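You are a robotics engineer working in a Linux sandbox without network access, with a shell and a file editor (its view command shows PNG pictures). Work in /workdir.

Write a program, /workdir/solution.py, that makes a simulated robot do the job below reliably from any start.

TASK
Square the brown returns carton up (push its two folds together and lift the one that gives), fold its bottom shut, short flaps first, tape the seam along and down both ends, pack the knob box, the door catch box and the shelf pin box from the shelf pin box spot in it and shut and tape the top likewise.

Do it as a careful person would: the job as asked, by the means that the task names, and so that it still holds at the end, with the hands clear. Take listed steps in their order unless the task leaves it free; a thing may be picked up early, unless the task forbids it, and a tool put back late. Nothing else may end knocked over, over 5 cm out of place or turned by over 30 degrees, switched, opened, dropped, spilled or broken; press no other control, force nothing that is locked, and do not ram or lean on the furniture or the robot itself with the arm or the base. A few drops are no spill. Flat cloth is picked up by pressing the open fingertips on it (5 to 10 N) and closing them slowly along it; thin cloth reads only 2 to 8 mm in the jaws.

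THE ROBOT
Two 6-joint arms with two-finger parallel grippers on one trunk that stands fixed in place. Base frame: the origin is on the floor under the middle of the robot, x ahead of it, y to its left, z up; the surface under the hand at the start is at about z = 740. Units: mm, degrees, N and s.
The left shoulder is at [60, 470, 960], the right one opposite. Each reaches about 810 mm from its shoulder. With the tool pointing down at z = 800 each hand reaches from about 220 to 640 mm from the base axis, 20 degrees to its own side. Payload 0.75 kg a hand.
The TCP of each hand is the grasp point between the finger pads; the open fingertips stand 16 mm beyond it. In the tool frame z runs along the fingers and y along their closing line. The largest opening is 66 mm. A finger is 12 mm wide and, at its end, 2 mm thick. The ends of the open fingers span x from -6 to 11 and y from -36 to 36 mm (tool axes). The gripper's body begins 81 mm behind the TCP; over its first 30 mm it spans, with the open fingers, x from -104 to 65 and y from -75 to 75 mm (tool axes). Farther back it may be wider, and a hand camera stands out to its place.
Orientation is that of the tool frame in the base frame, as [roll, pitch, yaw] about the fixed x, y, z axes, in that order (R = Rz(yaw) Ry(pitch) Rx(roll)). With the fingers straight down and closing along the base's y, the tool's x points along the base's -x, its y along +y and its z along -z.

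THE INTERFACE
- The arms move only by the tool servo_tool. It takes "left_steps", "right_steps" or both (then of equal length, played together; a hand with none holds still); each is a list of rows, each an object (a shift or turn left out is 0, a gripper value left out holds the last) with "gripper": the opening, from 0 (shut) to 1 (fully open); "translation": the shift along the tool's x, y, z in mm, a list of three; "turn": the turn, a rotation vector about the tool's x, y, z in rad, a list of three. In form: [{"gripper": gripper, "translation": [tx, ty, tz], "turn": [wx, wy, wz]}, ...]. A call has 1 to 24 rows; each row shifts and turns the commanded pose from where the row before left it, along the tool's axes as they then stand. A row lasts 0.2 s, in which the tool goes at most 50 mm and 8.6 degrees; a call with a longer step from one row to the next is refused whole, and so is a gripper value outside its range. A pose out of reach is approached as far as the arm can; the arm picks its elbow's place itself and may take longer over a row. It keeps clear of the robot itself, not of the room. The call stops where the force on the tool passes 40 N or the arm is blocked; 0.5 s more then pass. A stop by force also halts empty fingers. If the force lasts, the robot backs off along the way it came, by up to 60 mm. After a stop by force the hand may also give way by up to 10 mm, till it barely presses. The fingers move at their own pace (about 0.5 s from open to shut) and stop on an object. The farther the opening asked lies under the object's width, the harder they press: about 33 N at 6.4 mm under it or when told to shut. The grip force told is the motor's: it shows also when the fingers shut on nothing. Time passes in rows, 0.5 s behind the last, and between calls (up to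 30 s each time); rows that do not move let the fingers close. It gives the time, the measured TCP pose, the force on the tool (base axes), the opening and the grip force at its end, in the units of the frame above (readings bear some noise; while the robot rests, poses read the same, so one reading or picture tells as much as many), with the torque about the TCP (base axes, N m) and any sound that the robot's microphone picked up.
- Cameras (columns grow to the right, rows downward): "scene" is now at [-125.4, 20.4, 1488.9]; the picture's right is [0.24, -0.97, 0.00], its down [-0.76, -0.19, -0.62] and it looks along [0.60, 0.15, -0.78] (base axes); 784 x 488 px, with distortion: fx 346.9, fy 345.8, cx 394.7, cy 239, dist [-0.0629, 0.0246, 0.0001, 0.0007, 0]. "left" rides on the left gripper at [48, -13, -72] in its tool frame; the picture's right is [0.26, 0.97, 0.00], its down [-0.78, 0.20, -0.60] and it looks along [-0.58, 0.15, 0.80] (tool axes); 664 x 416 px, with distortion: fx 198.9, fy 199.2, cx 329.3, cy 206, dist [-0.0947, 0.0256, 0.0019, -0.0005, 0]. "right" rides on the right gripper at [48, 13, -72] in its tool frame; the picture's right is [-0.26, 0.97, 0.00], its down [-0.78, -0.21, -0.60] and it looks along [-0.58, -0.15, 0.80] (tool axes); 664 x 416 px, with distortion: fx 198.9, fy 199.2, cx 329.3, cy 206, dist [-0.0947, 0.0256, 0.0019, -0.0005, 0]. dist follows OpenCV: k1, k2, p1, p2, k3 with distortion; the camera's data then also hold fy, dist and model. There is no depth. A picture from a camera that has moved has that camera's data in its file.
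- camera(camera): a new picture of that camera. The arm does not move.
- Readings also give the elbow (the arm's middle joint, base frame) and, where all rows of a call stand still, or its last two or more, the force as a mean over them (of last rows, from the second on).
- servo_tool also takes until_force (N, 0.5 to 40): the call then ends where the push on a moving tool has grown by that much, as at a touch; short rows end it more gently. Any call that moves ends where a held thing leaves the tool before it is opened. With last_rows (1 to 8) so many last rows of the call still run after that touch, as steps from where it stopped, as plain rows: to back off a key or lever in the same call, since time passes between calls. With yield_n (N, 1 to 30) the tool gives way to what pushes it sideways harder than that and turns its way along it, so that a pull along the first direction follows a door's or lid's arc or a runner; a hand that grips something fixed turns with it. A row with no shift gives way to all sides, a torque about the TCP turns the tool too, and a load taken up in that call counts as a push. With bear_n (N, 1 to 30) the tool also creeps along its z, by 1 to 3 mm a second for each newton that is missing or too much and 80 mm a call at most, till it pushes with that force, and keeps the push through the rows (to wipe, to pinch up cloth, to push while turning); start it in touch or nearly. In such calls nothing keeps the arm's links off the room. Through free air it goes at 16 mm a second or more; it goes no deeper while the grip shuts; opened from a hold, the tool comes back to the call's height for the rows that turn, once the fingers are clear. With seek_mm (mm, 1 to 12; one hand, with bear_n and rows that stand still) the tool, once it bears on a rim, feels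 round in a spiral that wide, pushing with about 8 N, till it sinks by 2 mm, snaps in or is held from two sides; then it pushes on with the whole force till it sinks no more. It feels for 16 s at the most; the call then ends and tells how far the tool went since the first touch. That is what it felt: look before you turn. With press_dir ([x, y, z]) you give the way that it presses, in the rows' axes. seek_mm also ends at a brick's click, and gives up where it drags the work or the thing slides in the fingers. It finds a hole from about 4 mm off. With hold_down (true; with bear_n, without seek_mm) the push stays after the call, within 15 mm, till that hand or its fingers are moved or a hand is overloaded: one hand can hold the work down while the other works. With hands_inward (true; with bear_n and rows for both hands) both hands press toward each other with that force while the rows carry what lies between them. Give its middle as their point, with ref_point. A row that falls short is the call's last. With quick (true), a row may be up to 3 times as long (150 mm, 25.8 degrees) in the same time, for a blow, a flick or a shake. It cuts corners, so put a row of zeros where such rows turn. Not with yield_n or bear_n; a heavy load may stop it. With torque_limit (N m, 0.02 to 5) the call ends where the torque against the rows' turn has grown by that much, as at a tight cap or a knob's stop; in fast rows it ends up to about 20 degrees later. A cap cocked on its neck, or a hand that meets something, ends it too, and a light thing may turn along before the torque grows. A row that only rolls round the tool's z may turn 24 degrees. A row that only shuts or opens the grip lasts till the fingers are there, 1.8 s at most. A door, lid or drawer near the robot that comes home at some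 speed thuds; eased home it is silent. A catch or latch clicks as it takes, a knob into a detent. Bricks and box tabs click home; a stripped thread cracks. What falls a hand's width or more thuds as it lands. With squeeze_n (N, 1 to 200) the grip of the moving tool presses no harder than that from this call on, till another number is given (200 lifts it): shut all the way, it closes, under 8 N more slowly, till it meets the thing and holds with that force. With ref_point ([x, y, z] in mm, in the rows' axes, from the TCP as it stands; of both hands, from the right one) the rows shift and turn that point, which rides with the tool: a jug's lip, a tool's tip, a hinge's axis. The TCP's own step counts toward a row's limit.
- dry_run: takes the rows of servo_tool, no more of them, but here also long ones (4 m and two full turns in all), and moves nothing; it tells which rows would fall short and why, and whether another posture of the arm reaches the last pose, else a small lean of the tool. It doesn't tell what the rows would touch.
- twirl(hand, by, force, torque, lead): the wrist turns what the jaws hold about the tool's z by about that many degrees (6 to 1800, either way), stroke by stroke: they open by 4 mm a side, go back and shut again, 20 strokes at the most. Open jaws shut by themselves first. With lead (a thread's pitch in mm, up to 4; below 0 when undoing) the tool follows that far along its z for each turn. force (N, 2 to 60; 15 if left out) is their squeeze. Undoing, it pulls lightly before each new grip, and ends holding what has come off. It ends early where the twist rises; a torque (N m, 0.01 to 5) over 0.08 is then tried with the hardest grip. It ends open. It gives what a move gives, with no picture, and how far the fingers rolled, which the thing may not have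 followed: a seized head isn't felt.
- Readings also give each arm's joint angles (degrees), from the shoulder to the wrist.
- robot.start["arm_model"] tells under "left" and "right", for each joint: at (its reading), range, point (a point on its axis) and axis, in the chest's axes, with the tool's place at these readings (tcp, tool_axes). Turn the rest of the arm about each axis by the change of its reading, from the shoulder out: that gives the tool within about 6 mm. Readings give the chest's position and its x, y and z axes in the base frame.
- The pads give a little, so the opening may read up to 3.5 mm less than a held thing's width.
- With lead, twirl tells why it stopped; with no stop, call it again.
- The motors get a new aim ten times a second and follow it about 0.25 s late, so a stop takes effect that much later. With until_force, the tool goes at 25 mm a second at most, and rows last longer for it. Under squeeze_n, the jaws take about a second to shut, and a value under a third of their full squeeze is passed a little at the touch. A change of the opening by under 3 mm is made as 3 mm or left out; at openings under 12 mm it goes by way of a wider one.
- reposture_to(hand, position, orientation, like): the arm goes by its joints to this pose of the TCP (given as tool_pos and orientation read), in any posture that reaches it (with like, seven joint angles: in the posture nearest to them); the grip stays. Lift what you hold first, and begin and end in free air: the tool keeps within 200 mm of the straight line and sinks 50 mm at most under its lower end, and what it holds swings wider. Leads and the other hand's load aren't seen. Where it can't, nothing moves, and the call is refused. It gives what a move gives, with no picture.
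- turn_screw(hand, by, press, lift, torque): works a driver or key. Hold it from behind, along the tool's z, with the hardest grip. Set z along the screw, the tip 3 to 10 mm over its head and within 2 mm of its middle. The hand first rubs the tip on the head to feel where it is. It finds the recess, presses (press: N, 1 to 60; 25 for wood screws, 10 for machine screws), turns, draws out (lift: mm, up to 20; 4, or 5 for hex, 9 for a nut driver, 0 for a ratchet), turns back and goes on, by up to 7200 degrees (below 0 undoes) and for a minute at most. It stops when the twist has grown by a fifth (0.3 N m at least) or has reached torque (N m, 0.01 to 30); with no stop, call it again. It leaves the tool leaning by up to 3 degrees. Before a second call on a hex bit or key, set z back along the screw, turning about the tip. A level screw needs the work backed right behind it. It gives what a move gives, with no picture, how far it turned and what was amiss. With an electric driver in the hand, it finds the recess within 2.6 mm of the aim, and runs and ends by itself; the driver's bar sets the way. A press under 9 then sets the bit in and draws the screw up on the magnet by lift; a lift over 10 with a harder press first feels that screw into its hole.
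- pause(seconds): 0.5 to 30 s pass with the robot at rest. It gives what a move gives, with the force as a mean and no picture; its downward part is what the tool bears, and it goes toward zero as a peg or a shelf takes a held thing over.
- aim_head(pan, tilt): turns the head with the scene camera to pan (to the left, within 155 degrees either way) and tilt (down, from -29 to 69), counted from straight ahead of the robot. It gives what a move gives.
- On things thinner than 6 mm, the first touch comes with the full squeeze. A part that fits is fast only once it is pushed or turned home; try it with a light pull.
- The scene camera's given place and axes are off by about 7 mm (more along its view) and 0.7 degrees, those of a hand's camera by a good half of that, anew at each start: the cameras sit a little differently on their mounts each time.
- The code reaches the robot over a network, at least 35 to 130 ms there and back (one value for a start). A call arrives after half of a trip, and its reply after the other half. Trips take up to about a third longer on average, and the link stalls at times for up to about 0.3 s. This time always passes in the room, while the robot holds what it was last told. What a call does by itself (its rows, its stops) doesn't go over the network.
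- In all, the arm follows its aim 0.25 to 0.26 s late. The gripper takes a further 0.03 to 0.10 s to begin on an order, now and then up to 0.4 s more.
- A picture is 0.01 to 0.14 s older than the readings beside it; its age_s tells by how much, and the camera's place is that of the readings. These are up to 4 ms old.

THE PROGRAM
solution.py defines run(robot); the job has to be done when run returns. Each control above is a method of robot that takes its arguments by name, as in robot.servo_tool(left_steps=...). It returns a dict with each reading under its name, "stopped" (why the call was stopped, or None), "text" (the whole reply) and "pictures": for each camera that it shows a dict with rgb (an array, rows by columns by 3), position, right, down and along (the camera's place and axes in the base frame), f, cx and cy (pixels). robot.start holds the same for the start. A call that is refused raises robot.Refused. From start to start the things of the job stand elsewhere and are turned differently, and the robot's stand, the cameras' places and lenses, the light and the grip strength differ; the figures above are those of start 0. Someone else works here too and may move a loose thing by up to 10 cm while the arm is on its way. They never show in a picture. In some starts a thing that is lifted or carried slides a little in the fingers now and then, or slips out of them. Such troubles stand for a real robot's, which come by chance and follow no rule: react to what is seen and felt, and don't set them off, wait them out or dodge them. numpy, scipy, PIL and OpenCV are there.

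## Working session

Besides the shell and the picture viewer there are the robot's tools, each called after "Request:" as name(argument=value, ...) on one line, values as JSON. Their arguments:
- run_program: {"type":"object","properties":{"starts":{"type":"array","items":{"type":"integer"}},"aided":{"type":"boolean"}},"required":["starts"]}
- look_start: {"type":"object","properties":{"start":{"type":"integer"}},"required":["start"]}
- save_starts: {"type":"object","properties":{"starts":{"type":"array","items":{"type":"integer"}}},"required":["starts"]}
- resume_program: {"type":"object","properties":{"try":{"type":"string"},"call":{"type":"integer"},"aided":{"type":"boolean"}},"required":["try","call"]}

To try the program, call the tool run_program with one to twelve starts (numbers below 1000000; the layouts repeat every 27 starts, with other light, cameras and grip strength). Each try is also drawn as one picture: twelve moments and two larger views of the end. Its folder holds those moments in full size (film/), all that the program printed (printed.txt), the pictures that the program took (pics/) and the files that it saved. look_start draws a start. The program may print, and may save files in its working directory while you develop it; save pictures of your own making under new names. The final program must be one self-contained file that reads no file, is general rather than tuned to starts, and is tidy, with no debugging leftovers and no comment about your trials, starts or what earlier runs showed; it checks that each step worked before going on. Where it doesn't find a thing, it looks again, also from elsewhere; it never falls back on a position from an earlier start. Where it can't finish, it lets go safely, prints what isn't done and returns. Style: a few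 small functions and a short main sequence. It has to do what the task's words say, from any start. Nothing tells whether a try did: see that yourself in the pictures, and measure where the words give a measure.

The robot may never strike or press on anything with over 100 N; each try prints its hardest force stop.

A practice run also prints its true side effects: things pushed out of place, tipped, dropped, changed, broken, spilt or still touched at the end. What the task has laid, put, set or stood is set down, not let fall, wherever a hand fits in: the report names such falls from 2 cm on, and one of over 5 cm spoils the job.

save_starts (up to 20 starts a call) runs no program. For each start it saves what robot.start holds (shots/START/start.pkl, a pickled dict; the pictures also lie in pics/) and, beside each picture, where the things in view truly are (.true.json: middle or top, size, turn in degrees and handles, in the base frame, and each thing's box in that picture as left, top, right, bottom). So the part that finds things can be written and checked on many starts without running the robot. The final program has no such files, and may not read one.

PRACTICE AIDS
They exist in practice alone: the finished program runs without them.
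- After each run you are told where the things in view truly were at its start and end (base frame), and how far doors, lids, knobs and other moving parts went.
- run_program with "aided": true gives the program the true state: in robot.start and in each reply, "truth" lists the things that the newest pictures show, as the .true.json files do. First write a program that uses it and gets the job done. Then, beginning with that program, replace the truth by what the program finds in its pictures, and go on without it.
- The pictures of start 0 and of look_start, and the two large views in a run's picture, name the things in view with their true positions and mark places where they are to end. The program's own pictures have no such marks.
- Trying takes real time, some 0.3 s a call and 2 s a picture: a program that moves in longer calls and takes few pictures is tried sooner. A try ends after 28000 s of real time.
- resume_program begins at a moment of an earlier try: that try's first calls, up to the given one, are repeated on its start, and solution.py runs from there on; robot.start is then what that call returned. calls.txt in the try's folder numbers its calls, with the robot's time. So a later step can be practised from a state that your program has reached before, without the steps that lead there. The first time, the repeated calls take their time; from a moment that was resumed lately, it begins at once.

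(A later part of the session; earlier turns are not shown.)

View /workdir/pics/tops.png

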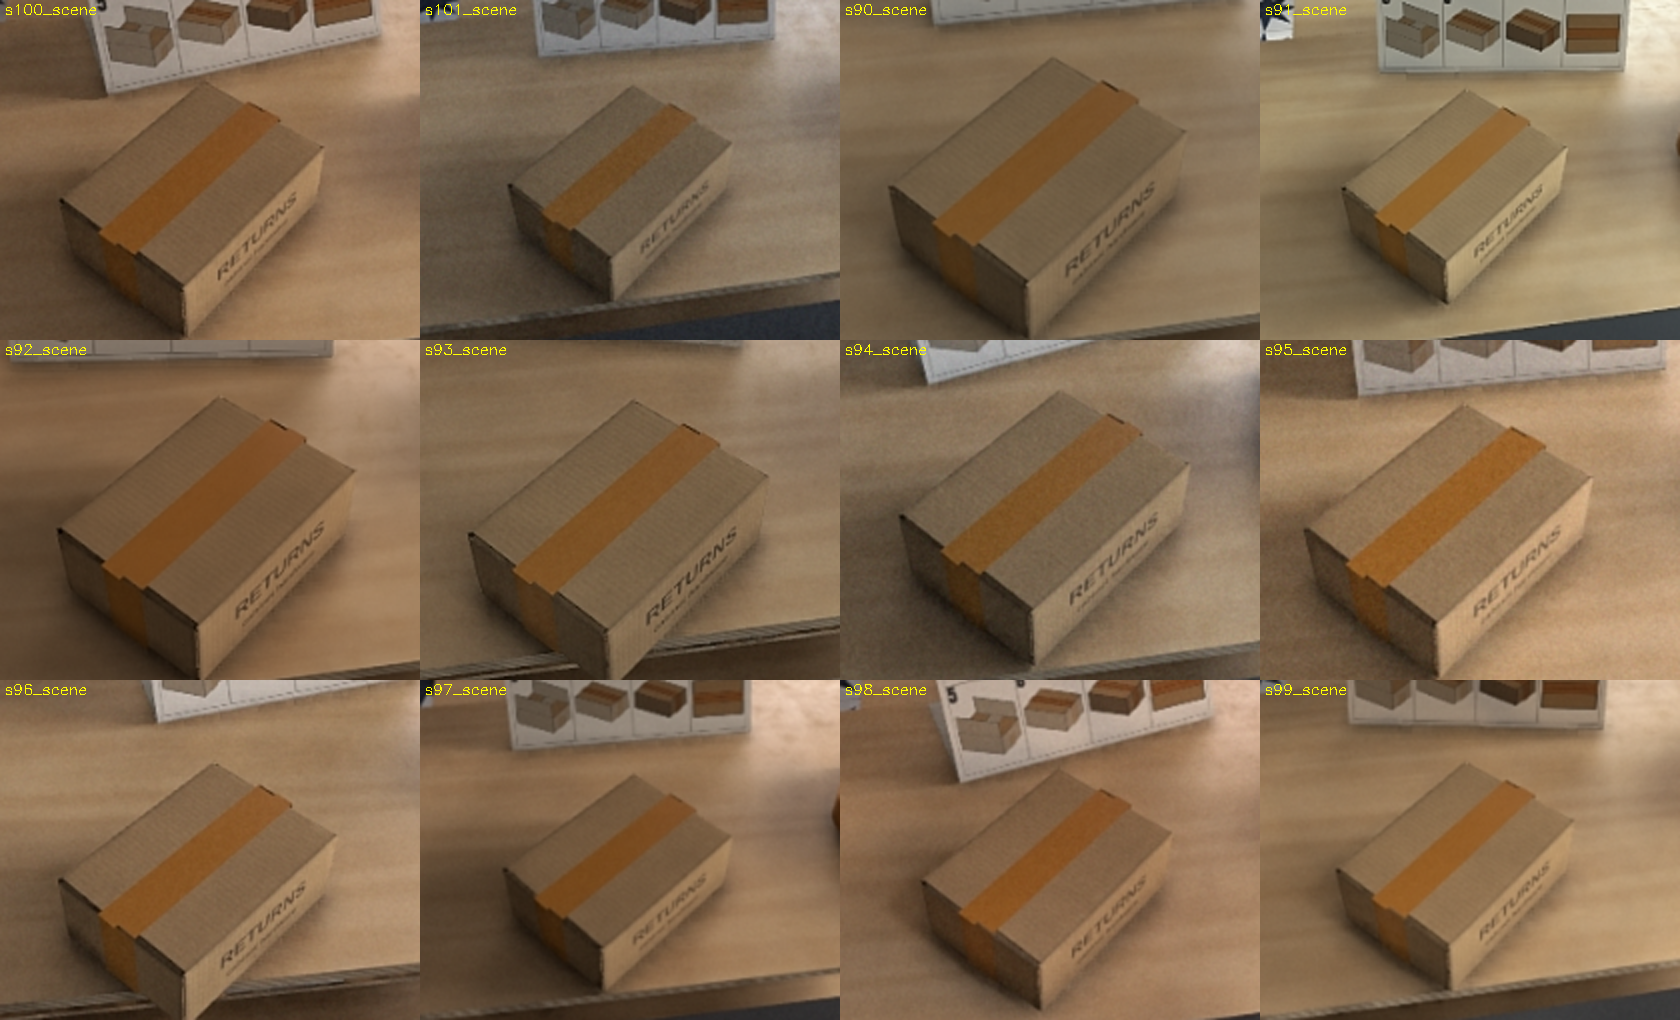

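View /workdir/pics/m.png

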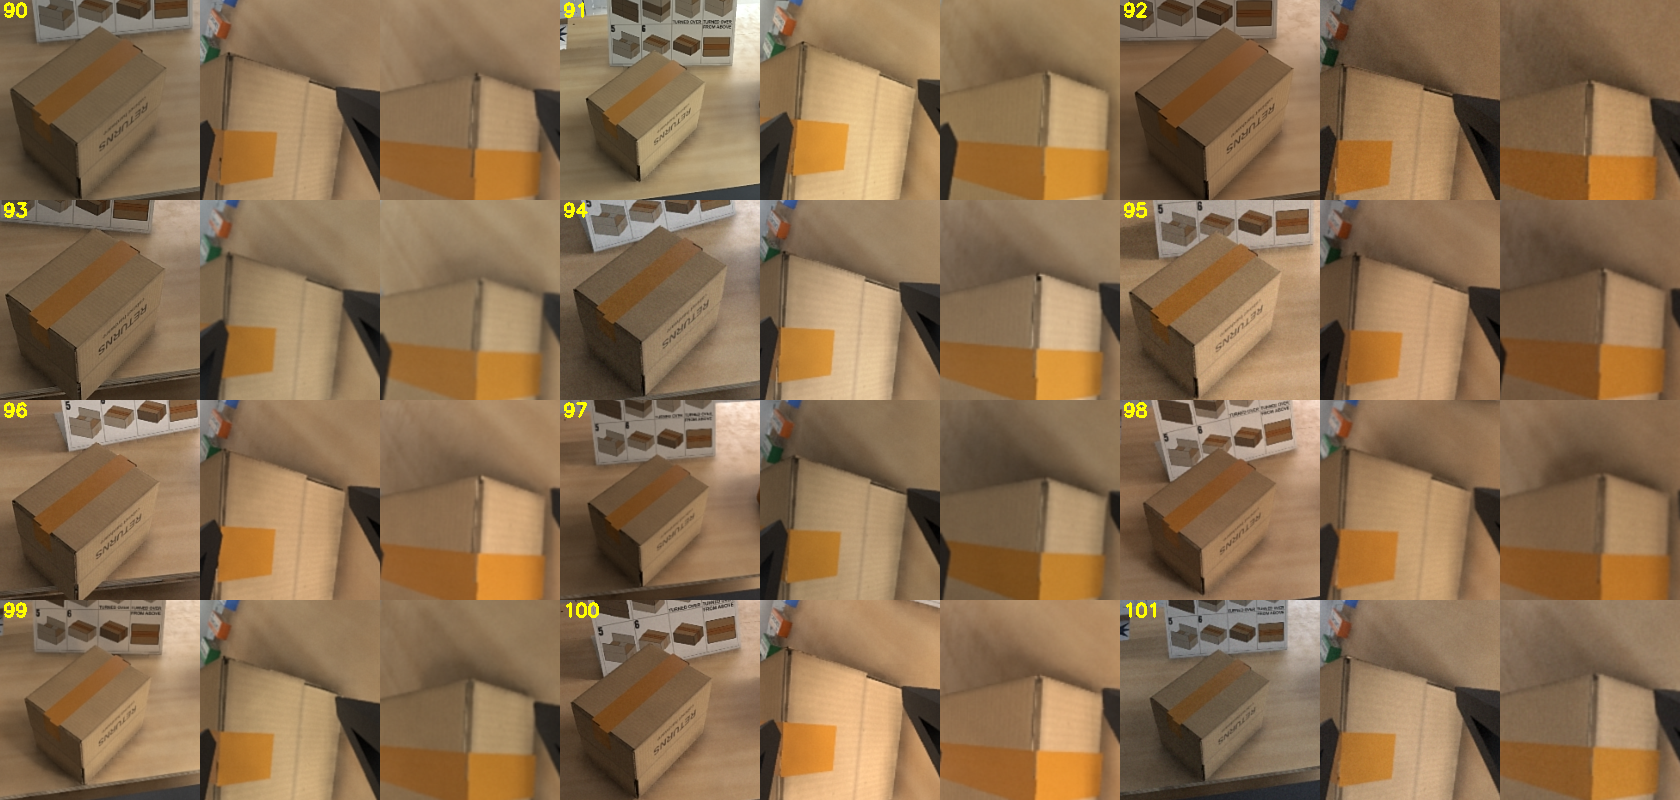

